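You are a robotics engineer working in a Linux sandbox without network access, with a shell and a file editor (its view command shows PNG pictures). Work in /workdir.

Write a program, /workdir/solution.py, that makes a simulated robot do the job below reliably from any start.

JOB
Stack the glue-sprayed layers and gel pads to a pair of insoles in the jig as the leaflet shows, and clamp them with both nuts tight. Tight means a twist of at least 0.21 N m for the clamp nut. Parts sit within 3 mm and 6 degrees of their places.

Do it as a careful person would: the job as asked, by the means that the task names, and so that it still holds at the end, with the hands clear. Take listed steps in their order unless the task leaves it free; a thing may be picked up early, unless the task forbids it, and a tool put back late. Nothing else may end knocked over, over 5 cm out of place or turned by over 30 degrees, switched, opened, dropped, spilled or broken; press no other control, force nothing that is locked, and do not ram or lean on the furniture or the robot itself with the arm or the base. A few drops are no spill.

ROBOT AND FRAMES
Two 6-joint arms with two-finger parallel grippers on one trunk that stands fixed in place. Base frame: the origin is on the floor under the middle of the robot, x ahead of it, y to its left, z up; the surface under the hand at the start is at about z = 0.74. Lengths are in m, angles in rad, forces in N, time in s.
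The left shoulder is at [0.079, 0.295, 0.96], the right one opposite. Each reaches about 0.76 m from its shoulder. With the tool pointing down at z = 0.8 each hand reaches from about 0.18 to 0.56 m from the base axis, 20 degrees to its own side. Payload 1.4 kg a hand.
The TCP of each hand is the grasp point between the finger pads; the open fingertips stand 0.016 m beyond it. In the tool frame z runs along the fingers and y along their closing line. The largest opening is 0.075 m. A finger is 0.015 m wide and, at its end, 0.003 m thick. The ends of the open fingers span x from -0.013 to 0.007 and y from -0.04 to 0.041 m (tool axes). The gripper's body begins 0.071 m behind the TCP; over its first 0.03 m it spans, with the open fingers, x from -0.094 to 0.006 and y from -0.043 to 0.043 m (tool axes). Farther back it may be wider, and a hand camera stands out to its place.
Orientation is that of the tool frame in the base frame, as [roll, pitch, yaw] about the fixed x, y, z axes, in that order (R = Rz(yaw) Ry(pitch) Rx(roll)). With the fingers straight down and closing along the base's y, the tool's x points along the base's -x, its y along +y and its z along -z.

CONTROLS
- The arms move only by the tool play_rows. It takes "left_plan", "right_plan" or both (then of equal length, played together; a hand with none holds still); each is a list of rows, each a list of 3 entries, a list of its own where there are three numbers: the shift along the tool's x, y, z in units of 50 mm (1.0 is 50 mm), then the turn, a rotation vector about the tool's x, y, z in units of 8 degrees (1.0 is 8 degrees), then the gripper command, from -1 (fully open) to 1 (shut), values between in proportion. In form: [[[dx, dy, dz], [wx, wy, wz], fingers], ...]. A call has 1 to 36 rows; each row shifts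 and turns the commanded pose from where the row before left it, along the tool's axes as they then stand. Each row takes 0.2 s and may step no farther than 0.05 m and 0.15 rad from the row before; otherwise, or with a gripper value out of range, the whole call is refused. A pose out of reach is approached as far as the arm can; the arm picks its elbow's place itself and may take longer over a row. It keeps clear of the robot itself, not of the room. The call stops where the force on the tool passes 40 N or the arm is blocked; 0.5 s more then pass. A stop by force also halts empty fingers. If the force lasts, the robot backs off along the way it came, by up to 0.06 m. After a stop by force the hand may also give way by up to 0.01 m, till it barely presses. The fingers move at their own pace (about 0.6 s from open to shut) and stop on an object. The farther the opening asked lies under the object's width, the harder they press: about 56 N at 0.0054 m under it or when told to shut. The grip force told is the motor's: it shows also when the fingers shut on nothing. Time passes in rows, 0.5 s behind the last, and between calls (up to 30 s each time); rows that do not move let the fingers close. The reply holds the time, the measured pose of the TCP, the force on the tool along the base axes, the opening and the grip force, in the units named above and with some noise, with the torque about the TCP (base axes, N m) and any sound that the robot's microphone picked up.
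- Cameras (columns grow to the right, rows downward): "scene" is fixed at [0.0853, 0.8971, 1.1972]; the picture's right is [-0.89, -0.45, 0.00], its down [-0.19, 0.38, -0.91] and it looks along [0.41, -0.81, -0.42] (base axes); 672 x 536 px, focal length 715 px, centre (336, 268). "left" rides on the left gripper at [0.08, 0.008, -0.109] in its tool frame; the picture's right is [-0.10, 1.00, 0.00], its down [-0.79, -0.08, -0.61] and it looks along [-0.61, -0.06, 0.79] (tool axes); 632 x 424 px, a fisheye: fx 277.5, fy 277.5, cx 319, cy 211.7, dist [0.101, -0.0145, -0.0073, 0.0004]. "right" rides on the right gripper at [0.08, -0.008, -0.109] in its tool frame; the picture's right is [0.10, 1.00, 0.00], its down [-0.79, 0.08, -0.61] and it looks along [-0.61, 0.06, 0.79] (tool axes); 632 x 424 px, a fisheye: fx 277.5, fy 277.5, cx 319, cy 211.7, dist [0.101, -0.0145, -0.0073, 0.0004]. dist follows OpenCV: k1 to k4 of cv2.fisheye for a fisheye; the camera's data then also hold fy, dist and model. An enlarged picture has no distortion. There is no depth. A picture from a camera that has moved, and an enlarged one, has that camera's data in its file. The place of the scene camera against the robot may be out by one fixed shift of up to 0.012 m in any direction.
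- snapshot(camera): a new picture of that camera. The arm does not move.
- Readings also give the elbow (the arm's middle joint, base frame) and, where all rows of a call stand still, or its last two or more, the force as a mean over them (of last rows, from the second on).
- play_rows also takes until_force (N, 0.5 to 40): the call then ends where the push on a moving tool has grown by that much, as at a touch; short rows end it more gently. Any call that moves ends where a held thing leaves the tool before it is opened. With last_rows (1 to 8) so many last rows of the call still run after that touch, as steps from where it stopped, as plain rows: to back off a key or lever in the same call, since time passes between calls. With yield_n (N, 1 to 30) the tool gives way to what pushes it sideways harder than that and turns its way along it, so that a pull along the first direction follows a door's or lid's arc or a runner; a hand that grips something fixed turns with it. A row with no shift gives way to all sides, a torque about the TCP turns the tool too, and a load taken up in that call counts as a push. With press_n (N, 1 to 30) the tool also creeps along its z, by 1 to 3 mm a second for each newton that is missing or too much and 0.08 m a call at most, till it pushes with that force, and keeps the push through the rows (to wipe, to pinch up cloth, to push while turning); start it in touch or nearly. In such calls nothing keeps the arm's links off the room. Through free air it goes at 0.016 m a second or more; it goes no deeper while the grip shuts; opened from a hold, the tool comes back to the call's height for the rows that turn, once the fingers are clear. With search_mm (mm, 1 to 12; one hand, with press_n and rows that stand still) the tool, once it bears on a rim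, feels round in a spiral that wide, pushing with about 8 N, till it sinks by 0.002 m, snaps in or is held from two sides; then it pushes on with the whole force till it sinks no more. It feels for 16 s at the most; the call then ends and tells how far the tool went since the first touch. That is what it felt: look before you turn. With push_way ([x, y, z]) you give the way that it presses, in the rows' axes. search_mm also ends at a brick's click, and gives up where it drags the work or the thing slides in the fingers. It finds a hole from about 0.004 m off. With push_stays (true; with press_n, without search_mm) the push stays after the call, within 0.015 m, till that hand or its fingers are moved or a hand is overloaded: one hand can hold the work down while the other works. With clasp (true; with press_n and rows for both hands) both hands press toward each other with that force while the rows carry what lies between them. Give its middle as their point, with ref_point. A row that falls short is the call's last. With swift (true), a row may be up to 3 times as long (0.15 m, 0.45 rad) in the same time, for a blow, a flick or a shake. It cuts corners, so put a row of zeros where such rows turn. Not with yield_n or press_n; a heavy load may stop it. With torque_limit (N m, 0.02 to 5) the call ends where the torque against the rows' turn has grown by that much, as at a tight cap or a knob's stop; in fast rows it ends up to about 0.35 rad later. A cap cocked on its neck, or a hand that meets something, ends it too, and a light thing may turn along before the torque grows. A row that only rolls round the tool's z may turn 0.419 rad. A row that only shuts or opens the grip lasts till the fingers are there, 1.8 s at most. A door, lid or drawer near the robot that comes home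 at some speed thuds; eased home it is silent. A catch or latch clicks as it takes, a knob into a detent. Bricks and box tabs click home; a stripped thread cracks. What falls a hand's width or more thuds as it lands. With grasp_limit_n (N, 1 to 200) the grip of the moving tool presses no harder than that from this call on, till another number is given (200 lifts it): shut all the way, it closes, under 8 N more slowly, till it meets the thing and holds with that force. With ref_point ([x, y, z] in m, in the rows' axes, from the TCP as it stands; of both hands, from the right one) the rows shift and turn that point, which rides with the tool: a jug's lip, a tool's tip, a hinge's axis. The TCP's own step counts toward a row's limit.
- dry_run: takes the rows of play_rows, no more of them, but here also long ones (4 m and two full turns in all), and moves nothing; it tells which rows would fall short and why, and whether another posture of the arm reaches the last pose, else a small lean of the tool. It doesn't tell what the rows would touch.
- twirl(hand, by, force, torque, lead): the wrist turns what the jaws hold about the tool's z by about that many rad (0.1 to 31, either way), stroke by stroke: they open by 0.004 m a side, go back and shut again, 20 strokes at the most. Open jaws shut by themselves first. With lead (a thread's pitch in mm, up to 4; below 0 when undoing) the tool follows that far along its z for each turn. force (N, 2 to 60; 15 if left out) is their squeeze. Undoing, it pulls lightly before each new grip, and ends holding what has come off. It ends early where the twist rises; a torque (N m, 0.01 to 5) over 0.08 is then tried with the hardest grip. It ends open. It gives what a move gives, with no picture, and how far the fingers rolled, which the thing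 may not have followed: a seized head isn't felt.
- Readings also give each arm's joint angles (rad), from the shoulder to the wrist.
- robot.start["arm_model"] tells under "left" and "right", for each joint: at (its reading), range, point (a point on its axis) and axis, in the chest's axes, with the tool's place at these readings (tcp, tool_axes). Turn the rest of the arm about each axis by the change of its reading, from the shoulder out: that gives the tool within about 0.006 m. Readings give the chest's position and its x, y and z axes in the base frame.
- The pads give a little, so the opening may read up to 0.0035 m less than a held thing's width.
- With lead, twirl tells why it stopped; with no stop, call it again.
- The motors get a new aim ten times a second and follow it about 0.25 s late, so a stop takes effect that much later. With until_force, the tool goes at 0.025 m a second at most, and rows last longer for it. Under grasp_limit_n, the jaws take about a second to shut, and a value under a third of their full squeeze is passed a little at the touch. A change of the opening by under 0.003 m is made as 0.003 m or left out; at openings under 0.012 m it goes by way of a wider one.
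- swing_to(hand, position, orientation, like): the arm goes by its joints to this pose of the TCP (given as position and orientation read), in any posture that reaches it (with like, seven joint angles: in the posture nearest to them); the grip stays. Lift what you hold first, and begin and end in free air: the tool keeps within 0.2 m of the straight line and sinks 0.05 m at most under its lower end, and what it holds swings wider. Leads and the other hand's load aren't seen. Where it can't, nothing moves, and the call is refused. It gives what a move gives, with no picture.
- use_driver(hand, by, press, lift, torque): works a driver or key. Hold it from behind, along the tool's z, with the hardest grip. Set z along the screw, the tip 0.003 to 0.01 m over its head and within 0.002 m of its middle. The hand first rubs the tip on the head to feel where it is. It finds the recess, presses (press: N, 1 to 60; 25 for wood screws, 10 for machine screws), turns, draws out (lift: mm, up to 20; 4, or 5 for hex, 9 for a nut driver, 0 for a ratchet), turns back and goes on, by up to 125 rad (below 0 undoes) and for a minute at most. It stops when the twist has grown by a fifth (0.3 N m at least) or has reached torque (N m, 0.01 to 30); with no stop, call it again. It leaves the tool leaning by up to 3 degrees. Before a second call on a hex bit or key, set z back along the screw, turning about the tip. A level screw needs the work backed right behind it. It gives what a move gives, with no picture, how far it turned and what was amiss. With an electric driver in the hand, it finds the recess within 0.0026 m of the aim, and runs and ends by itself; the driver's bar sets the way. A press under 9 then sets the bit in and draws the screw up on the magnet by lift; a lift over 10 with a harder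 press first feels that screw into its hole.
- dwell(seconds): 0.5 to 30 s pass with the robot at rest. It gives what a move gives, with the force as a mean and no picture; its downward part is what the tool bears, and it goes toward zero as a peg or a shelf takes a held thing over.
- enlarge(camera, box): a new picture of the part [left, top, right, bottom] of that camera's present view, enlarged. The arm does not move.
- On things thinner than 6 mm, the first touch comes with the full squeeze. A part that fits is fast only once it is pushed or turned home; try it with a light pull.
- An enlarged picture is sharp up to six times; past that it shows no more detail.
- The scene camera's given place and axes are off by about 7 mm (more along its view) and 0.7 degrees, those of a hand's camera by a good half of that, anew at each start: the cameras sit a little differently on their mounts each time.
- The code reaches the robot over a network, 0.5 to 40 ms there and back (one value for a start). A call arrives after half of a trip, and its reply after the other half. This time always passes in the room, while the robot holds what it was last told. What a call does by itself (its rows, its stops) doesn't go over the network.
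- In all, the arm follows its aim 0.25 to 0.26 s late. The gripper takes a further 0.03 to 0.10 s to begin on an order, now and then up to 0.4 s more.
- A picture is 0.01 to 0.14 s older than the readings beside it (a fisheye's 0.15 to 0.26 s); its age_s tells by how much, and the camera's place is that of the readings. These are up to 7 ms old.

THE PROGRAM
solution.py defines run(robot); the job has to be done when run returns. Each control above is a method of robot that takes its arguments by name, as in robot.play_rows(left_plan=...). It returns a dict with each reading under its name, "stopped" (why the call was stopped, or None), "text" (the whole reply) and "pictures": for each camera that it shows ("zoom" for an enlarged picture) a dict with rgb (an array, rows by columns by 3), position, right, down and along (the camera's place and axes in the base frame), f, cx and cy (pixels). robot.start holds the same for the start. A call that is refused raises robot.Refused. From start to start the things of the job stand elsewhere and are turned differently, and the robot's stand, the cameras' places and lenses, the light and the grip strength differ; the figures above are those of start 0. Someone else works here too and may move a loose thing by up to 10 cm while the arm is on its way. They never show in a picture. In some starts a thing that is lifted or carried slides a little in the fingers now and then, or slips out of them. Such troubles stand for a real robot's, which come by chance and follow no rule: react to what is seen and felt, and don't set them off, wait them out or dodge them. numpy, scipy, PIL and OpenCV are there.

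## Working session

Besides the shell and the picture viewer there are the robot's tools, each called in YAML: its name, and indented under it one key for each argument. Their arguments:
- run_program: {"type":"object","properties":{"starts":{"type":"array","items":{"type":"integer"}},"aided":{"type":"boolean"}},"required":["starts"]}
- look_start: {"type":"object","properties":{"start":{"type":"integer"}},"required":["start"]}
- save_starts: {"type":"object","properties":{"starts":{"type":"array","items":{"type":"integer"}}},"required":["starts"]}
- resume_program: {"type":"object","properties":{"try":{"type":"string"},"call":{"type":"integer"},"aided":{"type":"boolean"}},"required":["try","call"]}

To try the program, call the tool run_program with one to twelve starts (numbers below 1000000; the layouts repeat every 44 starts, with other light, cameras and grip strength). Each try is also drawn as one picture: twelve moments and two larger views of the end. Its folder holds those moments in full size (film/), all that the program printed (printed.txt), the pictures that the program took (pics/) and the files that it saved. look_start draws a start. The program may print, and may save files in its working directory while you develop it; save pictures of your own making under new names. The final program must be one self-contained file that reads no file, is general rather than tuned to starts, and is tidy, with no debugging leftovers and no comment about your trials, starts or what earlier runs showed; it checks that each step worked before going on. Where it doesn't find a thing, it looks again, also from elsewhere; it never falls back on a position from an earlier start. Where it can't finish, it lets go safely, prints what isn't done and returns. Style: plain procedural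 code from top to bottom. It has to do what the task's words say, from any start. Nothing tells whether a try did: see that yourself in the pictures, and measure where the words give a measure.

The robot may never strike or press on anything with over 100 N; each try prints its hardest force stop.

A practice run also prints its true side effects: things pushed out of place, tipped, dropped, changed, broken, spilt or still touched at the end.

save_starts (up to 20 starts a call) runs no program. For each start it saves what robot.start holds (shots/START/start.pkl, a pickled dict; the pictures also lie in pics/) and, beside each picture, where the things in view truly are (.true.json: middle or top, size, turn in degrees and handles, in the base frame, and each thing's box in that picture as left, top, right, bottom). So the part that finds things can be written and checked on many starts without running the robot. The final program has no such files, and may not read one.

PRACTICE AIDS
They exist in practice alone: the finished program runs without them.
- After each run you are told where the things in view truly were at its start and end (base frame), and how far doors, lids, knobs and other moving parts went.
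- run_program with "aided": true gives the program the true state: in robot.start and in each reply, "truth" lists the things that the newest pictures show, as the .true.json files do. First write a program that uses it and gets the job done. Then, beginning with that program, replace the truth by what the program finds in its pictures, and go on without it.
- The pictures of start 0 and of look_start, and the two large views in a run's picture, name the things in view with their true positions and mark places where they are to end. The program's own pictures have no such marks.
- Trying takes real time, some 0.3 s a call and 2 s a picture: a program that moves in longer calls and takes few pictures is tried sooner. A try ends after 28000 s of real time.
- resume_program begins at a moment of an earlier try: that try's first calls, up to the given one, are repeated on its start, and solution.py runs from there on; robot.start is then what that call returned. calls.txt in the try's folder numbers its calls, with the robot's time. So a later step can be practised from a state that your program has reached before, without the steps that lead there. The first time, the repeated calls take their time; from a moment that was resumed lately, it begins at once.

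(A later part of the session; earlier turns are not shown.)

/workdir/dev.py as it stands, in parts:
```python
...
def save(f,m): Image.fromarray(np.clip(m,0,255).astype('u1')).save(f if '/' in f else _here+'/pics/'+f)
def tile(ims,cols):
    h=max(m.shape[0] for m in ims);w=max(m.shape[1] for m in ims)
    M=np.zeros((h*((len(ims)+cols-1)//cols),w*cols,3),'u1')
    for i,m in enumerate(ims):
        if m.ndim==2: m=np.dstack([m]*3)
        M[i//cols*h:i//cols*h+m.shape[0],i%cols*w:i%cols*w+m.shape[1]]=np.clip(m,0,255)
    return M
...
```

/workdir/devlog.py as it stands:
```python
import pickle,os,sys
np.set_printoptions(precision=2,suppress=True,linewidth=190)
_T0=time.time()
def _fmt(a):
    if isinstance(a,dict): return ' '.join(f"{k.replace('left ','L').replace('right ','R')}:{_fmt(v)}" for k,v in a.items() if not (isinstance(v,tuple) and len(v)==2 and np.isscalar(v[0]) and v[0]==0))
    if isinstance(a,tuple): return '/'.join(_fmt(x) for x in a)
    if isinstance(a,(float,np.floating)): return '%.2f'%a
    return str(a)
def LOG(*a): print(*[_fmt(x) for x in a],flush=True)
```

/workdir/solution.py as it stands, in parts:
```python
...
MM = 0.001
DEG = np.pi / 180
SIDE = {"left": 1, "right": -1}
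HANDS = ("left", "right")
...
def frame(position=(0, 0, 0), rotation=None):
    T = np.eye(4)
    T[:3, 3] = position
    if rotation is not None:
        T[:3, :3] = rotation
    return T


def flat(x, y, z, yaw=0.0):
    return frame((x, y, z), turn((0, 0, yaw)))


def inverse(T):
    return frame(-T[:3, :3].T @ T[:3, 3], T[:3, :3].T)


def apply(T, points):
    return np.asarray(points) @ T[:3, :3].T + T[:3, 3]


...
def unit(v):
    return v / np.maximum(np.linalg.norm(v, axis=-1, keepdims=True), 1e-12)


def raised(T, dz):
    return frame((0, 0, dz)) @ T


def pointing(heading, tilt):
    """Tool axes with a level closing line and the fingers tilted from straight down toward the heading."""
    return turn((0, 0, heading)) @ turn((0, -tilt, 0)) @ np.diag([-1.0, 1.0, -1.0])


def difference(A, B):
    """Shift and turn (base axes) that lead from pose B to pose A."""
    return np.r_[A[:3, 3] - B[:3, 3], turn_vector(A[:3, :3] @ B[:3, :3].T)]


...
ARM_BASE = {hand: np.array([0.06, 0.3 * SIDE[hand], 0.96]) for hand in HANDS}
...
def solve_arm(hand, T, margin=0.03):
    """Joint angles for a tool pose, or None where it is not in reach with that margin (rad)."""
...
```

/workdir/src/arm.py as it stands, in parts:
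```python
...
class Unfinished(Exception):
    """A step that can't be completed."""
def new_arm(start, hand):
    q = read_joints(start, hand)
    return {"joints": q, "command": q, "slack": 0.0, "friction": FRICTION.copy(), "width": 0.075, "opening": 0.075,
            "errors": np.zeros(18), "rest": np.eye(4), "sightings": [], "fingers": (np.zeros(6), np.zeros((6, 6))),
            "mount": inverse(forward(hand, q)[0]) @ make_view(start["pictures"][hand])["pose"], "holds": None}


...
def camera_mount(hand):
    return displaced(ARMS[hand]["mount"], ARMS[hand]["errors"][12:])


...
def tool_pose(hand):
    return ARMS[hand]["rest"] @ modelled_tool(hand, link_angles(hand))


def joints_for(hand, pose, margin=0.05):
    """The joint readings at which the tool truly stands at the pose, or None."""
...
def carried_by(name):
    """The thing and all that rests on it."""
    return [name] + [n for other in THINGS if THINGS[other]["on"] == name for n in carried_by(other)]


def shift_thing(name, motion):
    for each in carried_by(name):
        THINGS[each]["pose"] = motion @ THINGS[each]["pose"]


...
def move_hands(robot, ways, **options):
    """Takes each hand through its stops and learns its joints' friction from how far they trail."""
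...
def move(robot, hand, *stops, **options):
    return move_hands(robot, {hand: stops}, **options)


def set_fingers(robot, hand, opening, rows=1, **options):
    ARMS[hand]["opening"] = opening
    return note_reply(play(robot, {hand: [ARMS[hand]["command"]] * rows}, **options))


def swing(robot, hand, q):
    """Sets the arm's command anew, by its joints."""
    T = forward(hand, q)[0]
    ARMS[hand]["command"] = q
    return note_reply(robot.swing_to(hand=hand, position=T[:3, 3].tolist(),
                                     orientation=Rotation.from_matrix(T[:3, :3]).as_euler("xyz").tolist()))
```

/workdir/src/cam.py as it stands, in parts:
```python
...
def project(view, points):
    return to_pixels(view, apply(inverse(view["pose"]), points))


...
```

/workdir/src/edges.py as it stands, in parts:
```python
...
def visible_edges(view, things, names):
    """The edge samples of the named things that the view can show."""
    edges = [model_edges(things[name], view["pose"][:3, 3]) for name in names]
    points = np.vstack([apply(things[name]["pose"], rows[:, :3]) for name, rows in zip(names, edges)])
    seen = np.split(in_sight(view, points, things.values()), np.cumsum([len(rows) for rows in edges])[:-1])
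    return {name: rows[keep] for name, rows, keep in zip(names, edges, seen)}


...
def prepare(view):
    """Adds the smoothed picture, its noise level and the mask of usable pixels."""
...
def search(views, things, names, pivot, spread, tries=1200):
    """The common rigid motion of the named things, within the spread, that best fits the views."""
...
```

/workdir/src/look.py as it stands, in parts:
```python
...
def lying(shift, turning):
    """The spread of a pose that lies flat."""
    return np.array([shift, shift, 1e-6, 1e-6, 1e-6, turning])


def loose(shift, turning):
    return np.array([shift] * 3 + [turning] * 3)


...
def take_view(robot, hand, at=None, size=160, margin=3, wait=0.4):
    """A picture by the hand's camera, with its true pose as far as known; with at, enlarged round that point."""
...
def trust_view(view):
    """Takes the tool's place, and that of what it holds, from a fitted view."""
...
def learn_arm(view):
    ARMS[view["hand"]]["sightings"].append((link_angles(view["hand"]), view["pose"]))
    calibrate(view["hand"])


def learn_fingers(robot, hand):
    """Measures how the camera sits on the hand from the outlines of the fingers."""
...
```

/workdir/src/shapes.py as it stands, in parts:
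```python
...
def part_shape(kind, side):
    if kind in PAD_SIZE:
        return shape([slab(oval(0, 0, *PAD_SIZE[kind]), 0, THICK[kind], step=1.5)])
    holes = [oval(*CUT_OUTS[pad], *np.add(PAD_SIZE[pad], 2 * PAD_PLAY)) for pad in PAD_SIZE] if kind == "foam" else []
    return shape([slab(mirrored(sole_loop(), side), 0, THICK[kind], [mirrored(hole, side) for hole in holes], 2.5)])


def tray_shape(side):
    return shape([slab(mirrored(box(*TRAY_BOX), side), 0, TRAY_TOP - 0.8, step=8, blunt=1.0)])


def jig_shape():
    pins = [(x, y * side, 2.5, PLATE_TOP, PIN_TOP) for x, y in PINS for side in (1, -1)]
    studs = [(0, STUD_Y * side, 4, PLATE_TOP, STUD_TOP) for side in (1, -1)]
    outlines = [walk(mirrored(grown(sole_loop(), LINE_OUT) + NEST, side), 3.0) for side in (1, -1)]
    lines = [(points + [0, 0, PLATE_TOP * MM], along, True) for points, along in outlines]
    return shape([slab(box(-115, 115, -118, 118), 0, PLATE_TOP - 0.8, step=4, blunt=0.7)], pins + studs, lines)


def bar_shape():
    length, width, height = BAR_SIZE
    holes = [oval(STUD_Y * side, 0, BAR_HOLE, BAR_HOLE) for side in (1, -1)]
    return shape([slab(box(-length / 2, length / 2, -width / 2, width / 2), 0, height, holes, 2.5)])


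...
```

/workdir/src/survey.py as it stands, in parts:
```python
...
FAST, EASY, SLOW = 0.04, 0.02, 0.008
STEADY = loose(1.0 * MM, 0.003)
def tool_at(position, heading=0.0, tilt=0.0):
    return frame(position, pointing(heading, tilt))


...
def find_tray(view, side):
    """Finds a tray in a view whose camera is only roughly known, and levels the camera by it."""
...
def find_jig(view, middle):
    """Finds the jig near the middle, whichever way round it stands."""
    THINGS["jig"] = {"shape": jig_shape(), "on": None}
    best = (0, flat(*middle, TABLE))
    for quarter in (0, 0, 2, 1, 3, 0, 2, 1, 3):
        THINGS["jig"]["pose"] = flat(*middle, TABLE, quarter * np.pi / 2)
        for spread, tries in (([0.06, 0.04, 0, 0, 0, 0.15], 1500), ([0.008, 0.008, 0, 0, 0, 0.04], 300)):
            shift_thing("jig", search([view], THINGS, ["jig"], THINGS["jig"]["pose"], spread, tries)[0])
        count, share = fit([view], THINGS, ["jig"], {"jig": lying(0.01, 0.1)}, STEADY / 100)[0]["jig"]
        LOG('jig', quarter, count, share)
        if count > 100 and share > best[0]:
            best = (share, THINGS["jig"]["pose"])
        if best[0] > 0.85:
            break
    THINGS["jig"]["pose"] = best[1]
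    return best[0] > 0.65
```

```bash
cd /workdir && export OMP_NUM_THREADS=1 OPENBLAS_NUM_THREADS=1 && head -8 runs/007_start4/calls.txt && python - <<'E'
s=open('src/survey.py').read()
s=s.replace('''    for quarter in (0, 0, 2, 1, 3, 0, 2, 1, 3):''','''    for attempt, quarter in enumerate((0, 2, 1, 3, 0, 2, 1, 3)):''').replace("if best[0] > 0.85:","if best[0] > (0.85 if attempt < 3 else 0.75):")
s+='''

def in_reach(hand, pose):
    """The pose, drawn toward the shoulder as far as is needed to reach it."""
    inward = unit((ARM_BASE[hand] - pose[:3, 3]) * [1, 1, 0])
    for way in np.arange(0, 0.3, 0.01):
        if joints_for(hand, frame(way * inward) @ pose, 0.07) is not None:
            return frame(way * inward) @ pose
    raise Unfinished(f"the {hand} hand can't get near {np.round(pose[:3, 3], 3)}")


def find_camera(view, names, spread):
    """Finds the camera's true pose from things whose places are known."""
    for share in (1, 0.3):
        motion = search([view], THINGS, names, frame(view["pose"][:3, 3]), spread * share, int(2500 * share))[0]
        view["pose"] = inverse(motion) @ view["pose"]
    seen = fit([view], THINGS, names, {}, spread, (8, 5, 3, 3))[0]
    counts, shares = np.transpose(list(seen.values()))
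    LOG('camera', view["hand"], counts.sum(), counts @ shares / max(counts.sum(), 1), difference(view["pose"], tool_pose(view["hand"]) @ camera_mount(view["hand"])) * 1000)
    return counts.sum() > 200 and counts @ shares > 0.6 * counts.sum()


def survey_pose(hand, x, y, z, heading, tilt):
    place = apply(THINGS[hand + " tray"]["pose"], (x, y * SIDE[hand], z))
    return in_reach(hand, tool_at(place, heading * SIDE[hand] * DEG, tilt * DEG))


def survey(robot):
    """Finds the trays and the jig, and calibrates both arms and their cameras against them."""
    for hand in HANDS:
        ARMS[hand] = new_arm(robot.start, hand)
    for hand in HANDS:
        for x, y in ((0.43, 0.29), (0.47, 0.2), (0.4, 0.38)):
            swing(robot, hand, solve_arm(hand, tool_at((x, y * SIDE[hand], 0.95), 0, 18 * DEG)))
            view = take_view(robot, hand, margin=14)
            if find_tray(view, hand):
                break
        else:
            raise Unfinished(f"the {hand} tray isn't found")
        learn_arm(view)
    move_hands(robot, {hand: [(survey_pose(hand, -0.11, -0.16, 0.15, -30, 20), FAST)] for hand in HANDS})
    jig = None
    for hand in HANDS:
        learn_fingers(robot, hand)
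        view, tray = take_view(robot, hand, wait=0), hand + " tray"
        find_camera(view, carried_by(tray), loose(0.012, 0.04))
        if not find_jig(view, THINGS[tray]["pose"][:2, 3] - (0.026, 0.311 * SIDE[hand])):
            raise Unfinished("the jig isn't found")
        if jig is not None:
            motion = jig @ inverse(THINGS["jig"]["pose"])
            shift_thing(tray, motion)
            shift_thing("jig", motion)
            view["pose"] = motion @ view["pose"]
            ARMS[hand]["sightings"] = [(angles, motion @ pose) for angles, pose in ARMS[hand]["sightings"]]
        jig = THINGS["jig"]["pose"]
        learn_arm(view)
        SHOW(view)
    for number, place in enumerate([(-0.06, -0.13, 0.11, -10, 30), (-0.08, 0.06, 0.13, -75, 10),
                                    (-0.1, -0.02, 0.13, 60, 0), (-0.18, -0.14, 0.14, 0, -5)]):
        for hand in HANDS:
            ARMS[hand]["opening"] = 0.035
        move_hands(robot, {hand: [(survey_pose(hand, *place), FAST)] for hand in HANDS})
        time.sleep(0.4)
        for hand in HANDS:
            if number == 0:
                learn_fingers(robot, hand)
            view = take_view(robot, hand, wait=0)
            if find_camera(view, carried_by(hand + " tray") + ["jig"], loose(0.01, 0.03)):
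                learn_arm(view)
            SHOW(view)
    LOG('errors', {hand: ARMS[hand]["errors"] * 1000 for hand in HANDS})


def look(robot, hand, free=None, at=None, size=160, camera=STEADY, wait=0.4):
    """Takes a picture and fits the camera, and the free things within their spreads, to it."""
    view = take_view(robot, hand, at, size, wait=wait)
    near = [name for name in THINGS if np.linalg.norm((THINGS[name]["pose"] - tool_pose(hand))[:2, 3]) < 0.24]
    free = {**({"jig": lying(0.5 * MM, 0.003)} if "jig" in near else {}), **(free or {})}
    names = list(dict.fromkeys(near + list(free)))
    before = tool_pose(hand)
    view["seen"] = fit([view], THINGS, names, free, camera, (7, 4, 3) if at is None else (16, 9, 5, 3))[0]
    trust_view(view)
    LOG('look', hand, difference(tool_pose(hand), before) * 1000, view["seen"])
    SHOW(view)
    return view
'''
open('src/survey.py','w').write(s)
E
cat >> devlog.py <<'E'
_N={'calls':0,'clock':0}
def overlay(v,names=None,scale=1):
    m=cv2.resize((255*(v['rgb']/255)**0.75).astype('u1'),None,fx=scale,fy=scale,interpolation=cv2.INTER_CUBIC)
    fr=cv2.resize(v['free'],None,fx=scale,fy=scale,interpolation=cv2.INTER_NEAREST);m[fr==0,2]=np.clip(m[fr==0,2].astype(int)+30,0,255)
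    for n,rows in visible_edges(v,THINGS,names or list(THINGS)).items():
        for p in project(v,apply(THINGS[n]['pose'],rows[:,:3])):
            x,y=np.round((p+0.5)*scale-0.5).astype(int);k=1+(scale>1 or v['dist'] is None)
            m[y:y+k,x:x+k]=(0,255,0)
    return m
def _state():
    return ARMS,{n:{k:x for k,x in t.items() if k!='shape'} for n,t in THINGS.items()}
def SHOW(v):
    os.makedirs('st',exist_ok=True)
    pickle.dump((_state(),{k:x for k,x in v.items() if k not in('smooth','distances')}),open('st/v%03d.pkl'%_N['calls'],'wb'))
def CHECK(tag=''):
    os.makedirs('st',exist_ok=True)
    pickle.dump((_state(),None),open('st/c%03d.pkl'%_N['calls'],'wb'));print('=== checkpoint',_N['calls'],tag,'clock',_N['clock'],'real %.0f cpu %.0f'%(time.time()-_T0,time.process_time()),flush=True)
def _shape(n):
    if n=='jig': return jig_shape()
    if n=='bar': return bar_shape()
    if 'nut' in n: return nut_shape()
    s,k=n.split();return tray_shape(SIDE[s]) if k=='tray' else part_shape(k,SIDE[s])
def RESTORE(f):
    (a,t),v=pickle.load(open(f,'rb'));ARMS.clear();ARMS.update(a);THINGS.clear()
    for n in t: THINGS[n]={**t[n],'shape':_shape(n)}
    _N['calls']=int(os.path.basename(f)[1:-4])
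    if v: fr=v['free'];prepare(v);v['free']=fr
    return v
def LOG(*a): print('[%d]'%_N['calls'],*[_fmt(x) for x in a],flush=True)
class Counted:
    def __init__(s,r): s._r=r;s.start=r.start;s.Refused=r.Refused;s.spent={}
    def __getattr__(s,n):
        def f(**k):
            t=time.time();r=getattr(s._r,n)(**k);_N['calls']+=1;_N['clock']=r.get('clock',_N['clock'])
            a=s.spent.setdefault(n,[0,0]);a[0]+=1;a[1]+=time.time()-t
            odd=[l for l in r['text'].split('\n') if not l.startswith(('clock','left_','right_','chest','left joints','right joints'))]
            if odd and n not in('snapshot','enlarge'): LOG('SAID',odd)
            return r
        return f
E
cat > build.py <<'E'
import sys
src=''.join(open(f'/workdir/src/{f}.py').read() for f in open('/workdir/src/order.txt').read().split())
open('/workdir/solution.py','w').write(src+'\n\n'+open('/workdir/devlog.py').read()+''.join(open(f).read() for f in sys.argv[1:]))
compile(open('/workdir/solution.py').read(),'solution.py','exec')
E
cat > src/handle.py <<'E'


# ---------------------------------------------------------------- picking and placing

TIP = np.array([0, 0, 13.7 * MM])
TIP_HALF = 5.5 * MM
LEVEL = {"board": 14, "foam": 17, "heel": 17, "arch": 17, "ball": 17, "toe": 17, "cover": 22, "block": 25}
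WAIST = (-37, -4, 10 * DEG)


def tips_at(place, tilt):
    """The tool pose with the fingertips' middle over the place, their lowest corner level with it."""
    lean = frame((0, 0, TIP_HALF * abs(np.sin(tilt))), pointing(0, tilt))
    return place @ lean @ frame(-TIP)


def seat(kind, side):
    x, y = np.add(NEST, CUT_OUTS.get(kind, (0, 0)))
    return THINGS["jig"]["pose"] @ flat(x * MM, y * SIDE[side] * MM, LEVEL[kind] * MM)


def least_tilt(hand, places):
    for tilt in np.arange(0, 50, 2) * DEG:
        if all(joints_for(hand, raised(tips_at(p, tilt), dz), 0.07) is not None for p in places for dz in (0, 0.07)):
            return tilt
    return None


def hold(hand, name):
    ARMS[hand].update(holds=name, grip=inverse(tool_pose(hand)) @ THINGS[name]["pose"])
    THINGS[name]["on"] = hand


def let_go(robot, hand, support, opening):
    THINGS[ARMS[hand]["holds"]]["on"] = support
    ARMS[hand]["holds"] = None
    set_fingers(robot, hand, opening)
E
echo "kin cam shapes edges arm look survey handle" > src/order.txt
cat > /tmp/t.py <<'E'
def off(A,B): return difference(A,B)*1000
def run(robot):
    robot=Counted(robot)
    survey(robot);CHECK('survey')
    h='left';s=1
    place=THINGS['jig']['pose']@flat(-0.05,0.05,0.014)
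    tilt=least_tilt(h,[place]);T=tips_at(place,tilt);LOG('tilt',tilt/DEG)
    move(robot,h,(raised(T,0.08),FAST),(raised(T,0.01),EASY));look(robot,h)
    for dz in (0.003,-0.002,-0.006):
        r=move(robot,h,(raised(T,dz),SLOW));a=off(tool_pose(h),T);look(robot,h);LOG('touch',dz*1000,a,off(tool_pose(h),T),r[h+'_force'])
    move(robot,h,(raised(T,0.08),EASY))
    for kind in ('board','foam'):
        n=h+' '+kind;g=flat(WAIST[0]*MM,WAIST[1]*MM*s,-0.002,WAIST[2]*s)
        tilt=least_tilt(h,[THINGS[n]['pose']@g,seat(kind,h)@g]);LOG(n,'tilt',tilt/DEG)
        G=lambda:tips_at(THINGS[n]['pose']@g,tilt)
        ARMS[h]['opening']=0.062
        move(robot,h,(raised(G(),0.08),FAST),(raised(G(),0.02),EASY));look(robot,h,{n:lying(.002,.02)})
        move(robot,h,(G(),SLOW));LOG('at grip',off(tool_pose(h),G()))
        r=set_fingers(robot,h,0,grasp_limit_n=8);LOG('grip',r[h+'_gripper_width']*1000,r[h+'_grip_force'])
        hold(h,n);g0=ARMS[h]['grip']
        move(robot,h,(raised(tool_pose(h),0.075),EASY));look(robot,h,{n:loose(.003,.05)});LOG('in hand',off(ARMS[h]['grip'],g0),ARMS[h]['width']*1000)
        S=lambda dz:raised(seat(kind,h),dz)@inverse(ARMS[h]['grip'])
        top=(38-LEVEL[kind])*MM
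        move(robot,h,(S(0.075),FAST),(S(top+0.004),EASY))
        for dz in (top,0.003,None):
            look(robot,h,{n:loose(.001,.02)});LOG('over seat',off(THINGS[n]['pose'],seat(kind,h)),'in hand',off(ARMS[h]['grip'],g0))
            if dz: move(robot,h,(S(dz),SLOW))
        let_go(robot,h,'jig',0.058);THINGS[n]['pose']=seat(kind,h)
        move(robot,h,(raised(tool_pose(h),0.08),EASY));look(robot,h,{n:loose(.003,.05)});LOG('placed',off(THINGS[n]['pose'],seat(kind,h)))
        CHECK(n)
    LOG(robot.spent,ARMS[h]['friction']*1000)
E
python build.py /tmp/t.py; (for i in $(seq 40); do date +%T; top -bn1 | sed -n 8,10p; sleep 10; done > /tmp/top.txt 2>&1 &)
```

```text
1 1.2 s swing_to
2 2.3 s swing_to
3 4.2 s play_rows
4 4.9 s play_rows
5 5.6 s snapshot
6 6.6 s dwell
7 7.3 s play_rows
8 8.0 s snapshot
```

run_program:
  starts: [13,15,4]

```text
start 13: the program crashed; ended at 55 s after 45 calls; force stops 0; side effects: layup jig is still touched; picture: runs/009_start13/film.png
truly, at the start (base frame, m): lay-up jig middle [0.495, 0.01, 0.772], turned -90.0 degrees; left-foot fibre board middle [0.517, 0.208, 0.758], turned -89.0 degrees; left-foot cut-out foam layer middle [0.516, 0.308, 0.759], turned -89.0 degrees; left-foot top cover middle [0.514, 0.408, 0.758], turned -89.0 degrees; left-foot press block middle [0.354, 0.251, 0.756], turned 1.0 degrees; heel gel pad middle [0.386, 0.426, 0.758], turned -89.0 degrees; arch gel pad middle [0.318, 0.435, 0.758], turned -89.0 degrees; ball gel pad middle [0.313, 0.385, 0.758], turned -89.0 degrees; toe gel pad middle [0.383, 0.379, 0.758], turned -89.0 degrees; right-foot fibre board middle [0.511, -0.189, 0.758], turned -90.0 degrees; right-foot cut-out foam layer middle [0.511, -0.289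, 0.759], turned -90.0 degrees; right-foot top cover middle [0.51, -0.389, 0.758], turned -90.0 degrees; right-foot press block middle [0.348, -0.232, 0.756], turned 180.0 degrees; heel gel pad middle [0.382, -0.407, 0.758], turned -90.0 degrees; arch gel pad middle [0.313, -0.417, 0.758], turned -90.0 degrees; ball gel pad middle [0.309, -0.367, 0.758], turned -90.0 degrees
truly, at the end (base frame, m): lay-up jig middle [0.495, 0.01, 0.772], turned -90.0 degrees; left-foot fibre board middle [0.501, 0.061, 0.767], turned -89.0 degrees; left-foot cut-out foam layer middle [0.516, 0.308, 0.759], turned -89.0 degrees; left-foot top cover middle [0.514, 0.408, 0.758], turned -89.0 degrees; left-foot press block middle [0.354, 0.251, 0.756], turned 1.0 degrees; heel gel pad middle [0.386, 0.426, 0.758], turned -89.0 degrees; arch gel pad middle [0.318, 0.435, 0.758], turned -89.0 degrees; ball gel pad middle [0.313, 0.385, 0.758], turned -89.0 degrees; toe gel pad middle [0.383, 0.379, 0.758], turned -89.0 degrees; right-foot fibre board middle [0.511, -0.189, 0.758], turned -90.0 degrees; right-foot cut-out foam layer middle [0.511, -0.289, 0.759], turned -90.0 degrees; right-foot top cover middle [0.51, -0.389, 0.758], turned -90.0 degrees; right-foot press block middle [0.348, -0.232, 0.756], turned 180.0 degrees; heel gel pad middle [0.382, -0.407, 0.758], turned -90.0 degrees; arch gel pad middle [0.313, -0.417, 0.758], turned -90.0 degrees; ball gel pad middle [0.309, -0.367, 0.758], turned -90.0 degrees
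8   3.53 -0.19 -7.29 -3.42] [ 1.7  -0.65  3.04  0.37 -8.69 -2.19] [3.0, -2.0, 0.4]
[29] look left [ 0.14 -0.24 -0.07 -0.54 -1.1   0.09] Lboard:256/0.94 Lblock:50/0.92 jig:459/0.85
[29] touch -2.00 [ 1.27 -0.24  1.5   1.5  -7.26 -1.4 ] [ 1.2  -0.45  1.52  0.42 -7.8  -2.07] [-3.7, 3.2, 3.9]
[31] look left [ 0.13 -0.   -0.05 -0.55  0.11 -0.32] Lboard:256/0.95 Lblock:50/0.96 jig:459/0.85
[31] touch -6.00 [ 1.22 -0.44  1.47  1.15 -8.1  -1.45] [ 1.2  -0.43  1.49  0.06 -7.92 -1.92] [-0.9, -0.2, 6.0]
[32] left board tilt 0.00
[34] look left [ 0.43  3.23  0.05 -1.73 -0.72  9.2 ] Ltray:43/0.84 Lboard:177/1.00 Lfoam:259/0.92 Lcover:226/0.93 Lblock:59/0.90 Ltoe:28/1.00 jig:438/0.89
[35] at grip [ 1.69  2.94  2.21  0.14 -6.57  0.57]
[36] grip 48.00 11.90
[38] look left [ 0.34 -2.51  0.51 -0.78 -2.44 -3.44] Ltray:55/1.00 Lboard:113/0.89 Lfoam:369/0.96 Lcover:259/0.89 Lblock:68/1.00 Lheel:62/0.87 Ltoe:61/0.87 jig:586/0.90
[38] in hand [-1.28  2.83 -0.18 -0.62  3.02  1.49] 48.00
[40] look left [-2.02 -1.39 -0.39  2.59  3.07 -3.38] Lboard:113/0.82 Lblock:88/0.89 jig:417/0.91
[40] over seat [ -2.67  -5.36  25.89  12.64  -2.66 -13.17] in hand [-1.32  2.84  0.02 -5.05 -0.14  1.01]
[42] look left [ 1.02  1.77  0.35  1.87 -0.27  5.21] Lboard:114/0.81 Lblock:73/0.90 jig:430/0.93
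[42] over seat [ 3.03  1.1  23.57  2.05 -5.06 -2.73] in hand [-1.5   2.82  0.11 -3.16  1.38  1.11]
[44] look left [ 0.63 -0.16 -0.54 -0.13 -0.78  0.33] Lboard:107/0.26 Lblock:54/0.91 jig:402/0.94
[44] over seat [  6.35  -0.69   7.97   2.99 -26.06  33.51] in hand [ -2.33   4.04   0.75 -16.13  -8.77 -21.24]
Traceback (most recent call last):
  File "solution.py", line 1055, in run
    move(robot,h,(raised(tool_pose(h),0.08),EASY));look(robot,h,{n:loose(.003,.05)});LOG('placed',off(THINGS[n]['pose'],seat(kind,h)))
    ~~~~^^^^^^^^^^^^^^^^^^^^^^^^^^^^^^^^^^^^^^^^^^
  File "solution.py", line 678, in move
    return move_hands(robot, {hand: stops}, **options)
  File "solution.py", line 664, in move_hands
    plans = {hand: plan(hand, stops) for hand, stops in ways.items()}
                   ~~~~^^^^^^^^^^^^^
  File "solution.py", line 633, in plan
    raise Unfinished(f"the {hand} hand doesn't reach {np.round(pose[:3, 3], 3)}")
<run_path>.Unfinished: the left hand doesn't reach [0.46 0.05 0.85]

start 15: the program crashed; ended at 57 s after 49 calls; force stops 1, the hardest at 49 N; side effects: layup board left is still touched; picture: runs/009_start15/film.png
truly, at the start (base frame, m): lay-up jig middle [0.495, 0.01, 0.772], turned -90.0 degrees; left-foot fibre board middle [0.543, 0.223, 0.758], turned -86.0 degrees; left-foot cut-out foam layer middle [0.537, 0.323, 0.759], turned -86.0 degrees; left-foot top cover middle [0.531, 0.423, 0.758], turned -86.0 degrees; left-foot press block middle [0.378, 0.257, 0.756], turned 4.0 degrees; heel gel pad middle [0.401, 0.434, 0.758], turned -86.0 degrees; arch gel pad middle [0.333, 0.439, 0.758], turned -86.0 degrees; ball gel pad middle [0.331, 0.389, 0.758], turned -86.0 degrees; toe gel pad middle [0.401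, 0.387, 0.758], turned -86.0 degrees; right-foot fibre board middle [0.521, -0.191, 0.758], turned -90.0 degrees; right-foot cut-out foam layer middle [0.521, -0.291, 0.759], turned -90.0 degrees; right-foot top cover middle [0.521, -0.391, 0.758], turned -90.0 degrees; right-foot press block middle [0.359, -0.236, 0.756], turned 180.0 degrees; heel gel pad middle [0.393, -0.41, 0.758], turned -90.0 degrees; arch gel pad middle [0.325, -0.42, 0.758], turned -90.0 degrees; ball gel pad middle [0.32, -0.37, 0.758], turned -90.0 degrees
truly, at the end (base frame, m): lay-up jig middle [0.495, 0.01, 0.772], turned -90.0 degrees; left-foot fibre board middle [0.498, 0.062, 0.765], turned -92.0 degrees; left-foot cut-out foam layer middle [0.537, 0.323, 0.759], turned -86.0 degrees; left-foot top cover middle [0.531, 0.423, 0.758], turned -86.0 degrees; left-foot press block middle [0.378, 0.257, 0.756], turned 4.0 degrees; heel gel pad middle [0.401, 0.434, 0.758], turned -86.0 degrees; arch gel pad middle [0.333, 0.439, 0.758], turned -86.0 degrees; ball gel pad middle [0.331, 0.389, 0.758], turned -86.0 degrees; toe gel pad middle [0.401, 0.387, 0.758], turned -86.0 degrees; right-foot fibre board middle [0.521, -0.191, 0.758], turned -90.0 degrees; right-foot cut-out foam layer middle [0.521, -0.291, 0.759], turned -90.0 degrees; right-foot top cover middle [0.521, -0.391, 0.758], turned -90.0 degrees; right-foot press block middle [0.359, -0.236, 0.756], turned 180.0 degrees; heel gel pad middle [0.393, -0.41, 0.758], turned -90.0 degrees; arch gel pad middle [0.325, -0.42, 0.758], turned -90.0 degrees; ball gel pad middle [0.32, -0.37, 0.758], turned -90.0 degrees
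.88
[35] at grip [ 1.88  1.93  0.8  -0.19 -7.88  5.7 ]
[36] grip 48.00 12.10
[38] look left [ 0.71 -2.56 -0.58 -0.47 -0.09 -3.79] Ltray:53/0.96 Lboard:115/0.82 Lfoam:350/0.98 Lcover:259/0.92 Lblock:63/1.00 Ltoe:61/0.93 jig:485/0.94
[38] in hand [ -0.36   2.02   1.61  -6.92  28.9  -23.79] 48.00
[40] look left [-1.37 -1.53  0.96  0.92  0.92 -5.43] Lboard:114/0.80 Lblock:119/0.96 jig:413/0.90
[40] over seat [ -2.36  -2.47  27.78  -4.17  -1.89 -17.1 ] in hand [ -0.33   1.98   1.8   -1.41  26.36 -23.31]
[42] look left [ 1.42  1.68 -0.16  0.25 -2.25  5.09] Lboard:114/0.77 Lblock:121/0.93 jig:426/0.91
[42] over seat [ 1.6   0.14 26.8   1.07 -2.83  4.39] in hand [ -0.3    2.03   1.84   2.24  26.72 -24.31]
[44] look left [-0.62  0.28  0.63 -2.17  1.69 -1.25] Lboard:57/0.81 Lblock:90/0.94 jig:412/0.88
[44] over seat [  0.4   -2.87   8.43   0.88 -34.58   3.42] in hand [  1.26   1.72   2.13   1.19  -0.17 -25.62]
[47] look left [-2.24 -3.97  4.52 -0.98 -2.2   6.98] Lboard:161/0.21 Lblock:163/0.84 jig:453/0.12
[47] placed [  1.09  -0.61  -0.32 -25.94 -43.22  24.82]
=== checkpoint 47 left board clock 53.7 real 90 cpu 13
[47] left foam tilt 0.00
[48] SAID ['stops so far: 1, the hardest at 49 N', 'stopped in row 11 (left hand): the force on the tool passed its limit at 49 N (the readings are from after the stop); the commanded pose is now the measured one']
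stopped stopped in row 11 (left hand): the force on the tool passed its limit at 49 N (the readings are from after the stop); the commanded pose is now the measured one
[49] look left [-48.25 -25.32  44.25  -1.65  -1.1    0.85] Ltray:60/0.32 Lfoam:243/0.19 Lcover:155/0.22 Lblock:204/0.05 Ltoe:8/0.00 jig:2/0.00
Traceback (most recent call last):
  File "solution.py", line 1044, in run
    move(robot,h,(G(),SLOW));LOG('at grip',off(tool_pose(h),G()))
    ~~~~^^^^^^^^^^^^^^^^^^^^
  File "solution.py", line 678, in move
    return move_hands(robot, {hand: stops}, **options)
  File "solution.py", line 664, in move_hands
    plans = {hand: plan(hand, stops) for hand, stops in ways.items()}
                   ~~~~^^^^^^^^^^^^^
  File "solution.py", line 633, in plan
    raise Unfinished(f"the {hand} hand doesn't reach {np.round(pose[:3, 3], 3)}")
<run_path>.Unfinished: the left hand doesn't reach [0.51 0.32 0.77]

start 4: the program crashed; ended at 54 s after 47 calls; force stops 0; side effects: none; picture: runs/009_start4/film.png
truly, at the start (base frame, m): lay-up jig middle [0.545, 0.01, 0.772], turned -90.0 degrees; left-foot fibre board middle [0.59, 0.214, 0.758], turned -88.0 degrees; left-foot cut-out foam layer middle [0.587, 0.314, 0.759], turned -88.0 degrees; left-foot top cover middle [0.584, 0.414, 0.758], turned -88.0 degrees; left-foot press block middle [0.426, 0.253, 0.756], turned 2.0 degrees; heel gel pad middle [0.455, 0.428, 0.758], turned -88.0 degrees; arch gel pad middle [0.386, 0.436, 0.758], turned -88.0 degrees; ball gel pad middle [0.383, 0.386, 0.758], turned -88.0 degrees; toe gel pad middle [0.453, 0.381, 0.758], turned -88.0 degrees; right-foot fibre board middle [0.568, -0.206, 0.758], turned -94.0 degrees; right-foot cut-out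 foam layer middle [0.562, -0.305, 0.759], turned -94.0 degrees; right-foot top cover middle [0.556, -0.405, 0.758], turned -94.0 degrees; right-foot press block middle [0.403, -0.24, 0.756], turned 176.0 degrees; heel gel pad middle [0.426, -0.416, 0.758], turned -94.0 degrees; arch gel pad middle [0.358, -0.422, 0.758], turned -94.0 degrees; ball gel pad middle [0.356, -0.372, 0.758], turned -94.0 degrees
truly, at the end (base frame, m): lay-up jig middle [0.545, 0.01, 0.772], turned -90.0 degrees; left-foot fibre board middle [0.549, 0.061, 0.765], turned -92.0 degrees; left-foot cut-out foam layer middle [0.587, 0.314, 0.759], turned -88.0 degrees; left-foot top cover middle [0.584, 0.414, 0.758], turned -88.0 degrees; left-foot press block middle [0.426, 0.253, 0.756], turned 2.0 degrees; heel gel pad middle [0.455, 0.428, 0.758], turned -88.0 degrees; arch gel pad middle [0.386, 0.436, 0.758], turned -88.0 degrees; ball gel pad middle [0.383, 0.386, 0.758], turned -88.0 degrees; toe gel pad middle [0.453, 0.381, 0.758], turned -88.0 degrees; right-foot fibre board middle [0.568, -0.206, 0.758], turned -94.0 degrees; right-foot cut-out foam layer middle [0.562, -0.305, 0.759], turned -94.0 degrees; right-foot top cover middle [0.556, -0.405, 0.758], turned -94.0 degrees; right-foot press block middle [0.403, -0.24, 0.756], turned 176.0 degrees; heel gel pad middle [0.426, -0.416, 0.758], turned -94.0 degrees; arch gel pad middle [0.358, -0.422, 0.758], turned -94.0 degrees; ball gel pad middle [0.356, -0.372, 0.758], turned -94.0 degrees
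ch 3.00 [ 0.93 -2.2   7.09 -6.23 -7.68 -3.96] [  1.97  -2.58   6.75  -7.1  -12.45  -3.18] [-0.1, -0.2, 2.3]
[29] look left [ 0.13  0.44  0.06  0.82 -0.99  0.99] Lboard:223/0.99 Lblock:69/0.94 jig:469/0.95
[29] touch -2.00 [ 1.22 -2.64  1.46 -8.81 -9.88 -3.7 ] [  1.53  -2.39   1.33  -9.03 -11.7   -3.04] [-5.0, 2.4, 3.6]
[31] look left [ 0.14 -0.13  0.04 -0.47 -0.3  -0.67] Lboard:223/0.99 Lblock:69/0.90 jig:470/0.96
[31] touch -6.00 [ 1.39 -2.11  1.4  -6.68 -8.8  -2.88] [ 1.57 -2.33  1.29 -7.67 -9.47 -3.08] [-6.7, 3.1, 2.7]
[32] left board tilt 10.00
[34] look left [ 0.3   3.52 -0.39 -3.74  0.27  8.25] Ltray:36/0.97 Lboard:192/0.99 Lfoam:260/0.96 Lcover:225/0.97 Lblock:47/1.00 jig:405/0.95
[35] at grip [-0.18  3.29 -0.11  0.7   4.14  1.24]
[36] grip 48.00 10.00
[38] look left [-0.18 -2.78 -0.25 -0.75 -0.86 -3.49] Ltray:54/0.91 Lboard:119/0.99 Lfoam:378/0.97 Lcover:259/0.93 Lblock:39/1.00 Lheel:23/0.83 Ltoe:48/0.94 jig:476/0.92
[38] in hand [-0.35  3.2   0.34  6.76  6.89 -6.69] 48.00
[40] look left [-1.98 -1.62 -0.22  2.74  2.84 -5.58] Lboard:118/0.94 Lblock:93/0.97 jig:445/0.92
[40] over seat [ -1.64  -5.49  27.52 -10.18   4.79 -17.94] in hand [-0.44  3.24  0.53 11.72  7.42 -7.99]
[42] look left [ 1.36  1.76  0.11  0.32 -1.26  3.75] Lboard:118/0.94 Lblock:94/0.95 jig:408/0.88
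[42] over seat [ 1.61 -0.01 22.94 -6.29 -2.15  8.52] in hand [-0.46  3.29  0.56 11.22  8.25 -9.25]
[44] look left [ 0.26 -0.42  0.73 -4.22  1.85 -0.98] Lboard:78/0.64 Lblock:70/0.97 jig:410/0.79
[44] over seat [  4.66  -3.51   8.39   3.46 -43.46  14.89] in hand [ -0.94   3.71   2.01  -6.43 -24.62 -27.58]
[47] look left [ 9.46 -2.7  -6.03 -4.01 -2.68  4.37] Lboard:71/0.35 Lblock:139/0.57 jig:376/0.16
[47] placed [ 9.74 -1.14  1.1  -8.42  3.52  0.52]
=== checkpoint 47 left board clock 53.6 real 91 cpu 14
solution.py:108: RuntimeWarning: invalid value encountered in arcsin
  pitch, roll, spin = np.arctan2(R[0, 2], R[2, 2]), -np.arcsin(R[1, 2]), np.arctan2(R[1, 0], R[1, 1])
Traceback (most recent call last):
  File "solution.py", line 1040, in run
    tilt=least_tilt(h,[THINGS[n]['pose']@g,seat(kind,h)@g]);LOG(n,'tilt',tilt/DEG)
                                                                         ~~~~^~~~
TypeError: unsupported operand type(s) for /: 'NoneType' and 'float'
```

```bash
cd /workdir; sed -n 1,32p runs/009_start4/printed.txt | cut -c1-260; grep touch runs/009_start15/printed.txt; sed -n 17,28p /tmp/top.txt; cat > sv.py <<'E'
from dev import *
import dev
run=sys.argv[1];run=run if '/' in run else glob.glob('runs/*'+run)[-1]
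cols,scale=int(sys.argv[2]),float(sys.argv[3]);ims=[]
for a in sys.argv[4:]:
    raw=a.endswith('r');k=int(a.rstrip('r'))
    v=RESTORE(f'{run}/st/v{k:03d}.pkl');m=cv2.resize((255*(v['rgb']/255)**0.75).astype('u1'),None,fx=scale,fy=scale,interpolation=cv2.INTER_CUBIC) if raw else overlay(v,None,scale)
    cv2.putText(m,str(k),(5,20),0,0.7,(255,255,0),2);ims.append(m)
save('a.png',tile(ims,cols))
E
python sv.py 009_start4 3 1 34 38 40 42 44 47
```

```text
[2] tray left Ltray:80/0.94 Lboard:224/1.00 Lfoam:483/1.00 Lcover:156/0.96 Lblock:255/0.87 Lheel:85/1.00 Larch:83/1.00 Lball:55/1.00 Ltoe:60/1.00
[4] tray right Rtray:77/0.97 Rboard:218/1.00 Rfoam:486/1.00 Rcover:176/0.94 Rblock:203/1.00 Rheel:86/1.00 Rarch:24/1.00 Rtoe:60/1.00
[6] fingers left fingers:120/0.98 [ 3.26 -3.49 -3.06  4.33 -0.69  1.12]
[7] camera left 875.00 0.97 [ -2.61  -1.81  -0.43   4.78   1.57 -13.22]
[7] jig 0 707 0.87
[8] fingers right fingers:117/1.00 [ 1.79  5.42 -0.55 -1.67  3.28 -6.4 ]
[9] camera right 819.00 0.99 [ 0.2   0.86  0.08 -9.92 -2.16 15.09]
[9] jig 0 714 0.90
[11] fingers left fingers:144/0.97 [ 3.63 -3.4  -3.03  4.58 -2.85  1.65]
[12] camera left 1556.00 0.91 [ 1.08  1.36  0.5   0.13 -0.53 -5.4 ]
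[13] fingers right fingers:144/0.97 [ 2.11  5.37 -0.57 -1.93  1.65 -6.58]
[14] camera right 1614.00 0.94 [ 0.22 -0.29  0.16  0.09 -0.41  4.04]
[16] camera left 1758.00 0.89 [ 1.26 -0.51  0.39  1.56 -1.79  2.51]
[17] camera right 1838.00 0.86 [ 0.79  0.37 -0.19 -4.89  2.76  0.84]
[19] camera left 1454.00 0.98 [-1.84 -0.93 -0.03 -3.96  4.85 -8.95]
[20] camera right 1492.00 0.96 [-0.55  0.58  0.36  2.19 -1.54  0.28]
[22] camera left 1902.00 0.91 [ 0.3   0.4   0.03 -0.29  0.96 -0.64]
[23] camera right 1903.00 0.93 [ 0.23 -0.15 -0.02  0.69  0.92  3.  ]
[23] errors left:[ -0.79   5.23   5.23  26.47 -55.57  21.93  10.77  13.82  -3.17   3.12  -7.04 -11.54   3.37  -3.53  -3.09   3.73  -0.76   0.67] right:[ -2.07  12.31   5.05  25.55   7.34  -1.    -8.35  11.55  -3.69  -1.33 -17.33 -35.29   1.87   5.21  -0.59  -2
=== checkpoint 23 survey clock 26.9 real 54 cpu 13
[23] tilt 8.00
[25] look left [-1.98 -0.16 -0.72  3.75  5.71 -5.55] Lboard:217/0.99 Lblock:82/0.98 jig:471/0.95
[27] look left [ 0.2  -0.27  0.05 -0.37 -0.18  0.28] Lboard:222/0.99 Lblock:72/0.96 jig:472/0.95
[27] touch 3.00 [ 0.93 -2.2   7.09 -6.23 -7.68 -3.96] [  1.97  -2.58   6.75  -7.1  -12.45  -3.18] [-0.1, -0.2, 2.3]
[29] look left [ 0.13  0.44  0.06  0.82 -0.99  0.99] Lboard:223/0.99 Lblock:69/0.94 jig:469/0.95
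[29] touch -2.00 [ 1.22 -2.64  1.46 -8.81 -9.88 -3.7 ] [  1.53  -2.39   1.33  -9.03 -11.7   -3.04] [-5.0, 2.4, 3.6]
[31] look left [ 0.14 -0.13  0.04 -0.47 -0.3  -0.67] Lboard:223/0.99 Lblock:69/0.90 jig:470/0.96
[31] touch -6.00 [ 1.39 -2.11  1.4  -6.68 -8.8  -2.88] [ 1.57 -2.33  1.29 -7.67 -9.47 -3.08] [-6.7, 3.1, 2.7]
[32] left board tilt 10.00
[34] look left [ 0.3   3.52 -0.39 -3.74  0.27  8.25] Ltray:36/0.97 Lboard:192/0.99 Lfoam:260/0.96 Lcover:225/0.97 Lblock:47/1.00 jig:405/0.95
[35] at grip [-0.18  3.29 -0.11  0.7   4.14  1.24]
[36] grip 48.00 10.00
[27] touch 3.00 [ 2.76 -1.03  2.35 -2.89 -2.29  6.96] [ 2.93 -1.28  2.4  -2.94 -2.63  9.15] [-1.0, 0.5, 1.5]
[29] touch -2.00 [  4.2   -2.32   1.63 -10.55 -13.75   3.07] [  4.    -1.72   1.47  -8.47 -14.31   3.41] [6.4, -3.4, 0.3]
[31] touch -6.00 [  4.05  -1.94   0.89  -9.12 -14.59   3.17] [  3.98  -1.73   1.44  -8.49 -14.62   2.88] [1.1, -0.5, 5.1]
02:05:23
 2134 agent     20   0  562964 172160  59604 S  19.4   4.2   0:03.26 python3.13
    1 root      10 -10   69432  16272   9988 S   0.0   0.4   0:12.19 process_a+
    2 root      20   0       0      0      0 S   0.0   0.0   0:00.00 kthreadd
02:05:33
    1 root      10 -10   69336  16184   9988 S   0.0   0.4   0:12.26 process_a+
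    2 root      20   0       0      0      0 S   0.0   0.0   0:00.00 kthreadd
    3 root      20   0       0      0      0 S   0.0   0.0   0:00.00 pool_work+
02:05:43
 2126 agent     20   0  566420 175468  59432 R  92.3   4.3   0:08.61 python3.13
 2134 agent     20   0  565928 175160  59604 S  68.0   4.3   0:09.24 python3.13
 2115 agent     20   0   20040  16364   8796 S   4.9   0.4   0:00.20 python3.13
```

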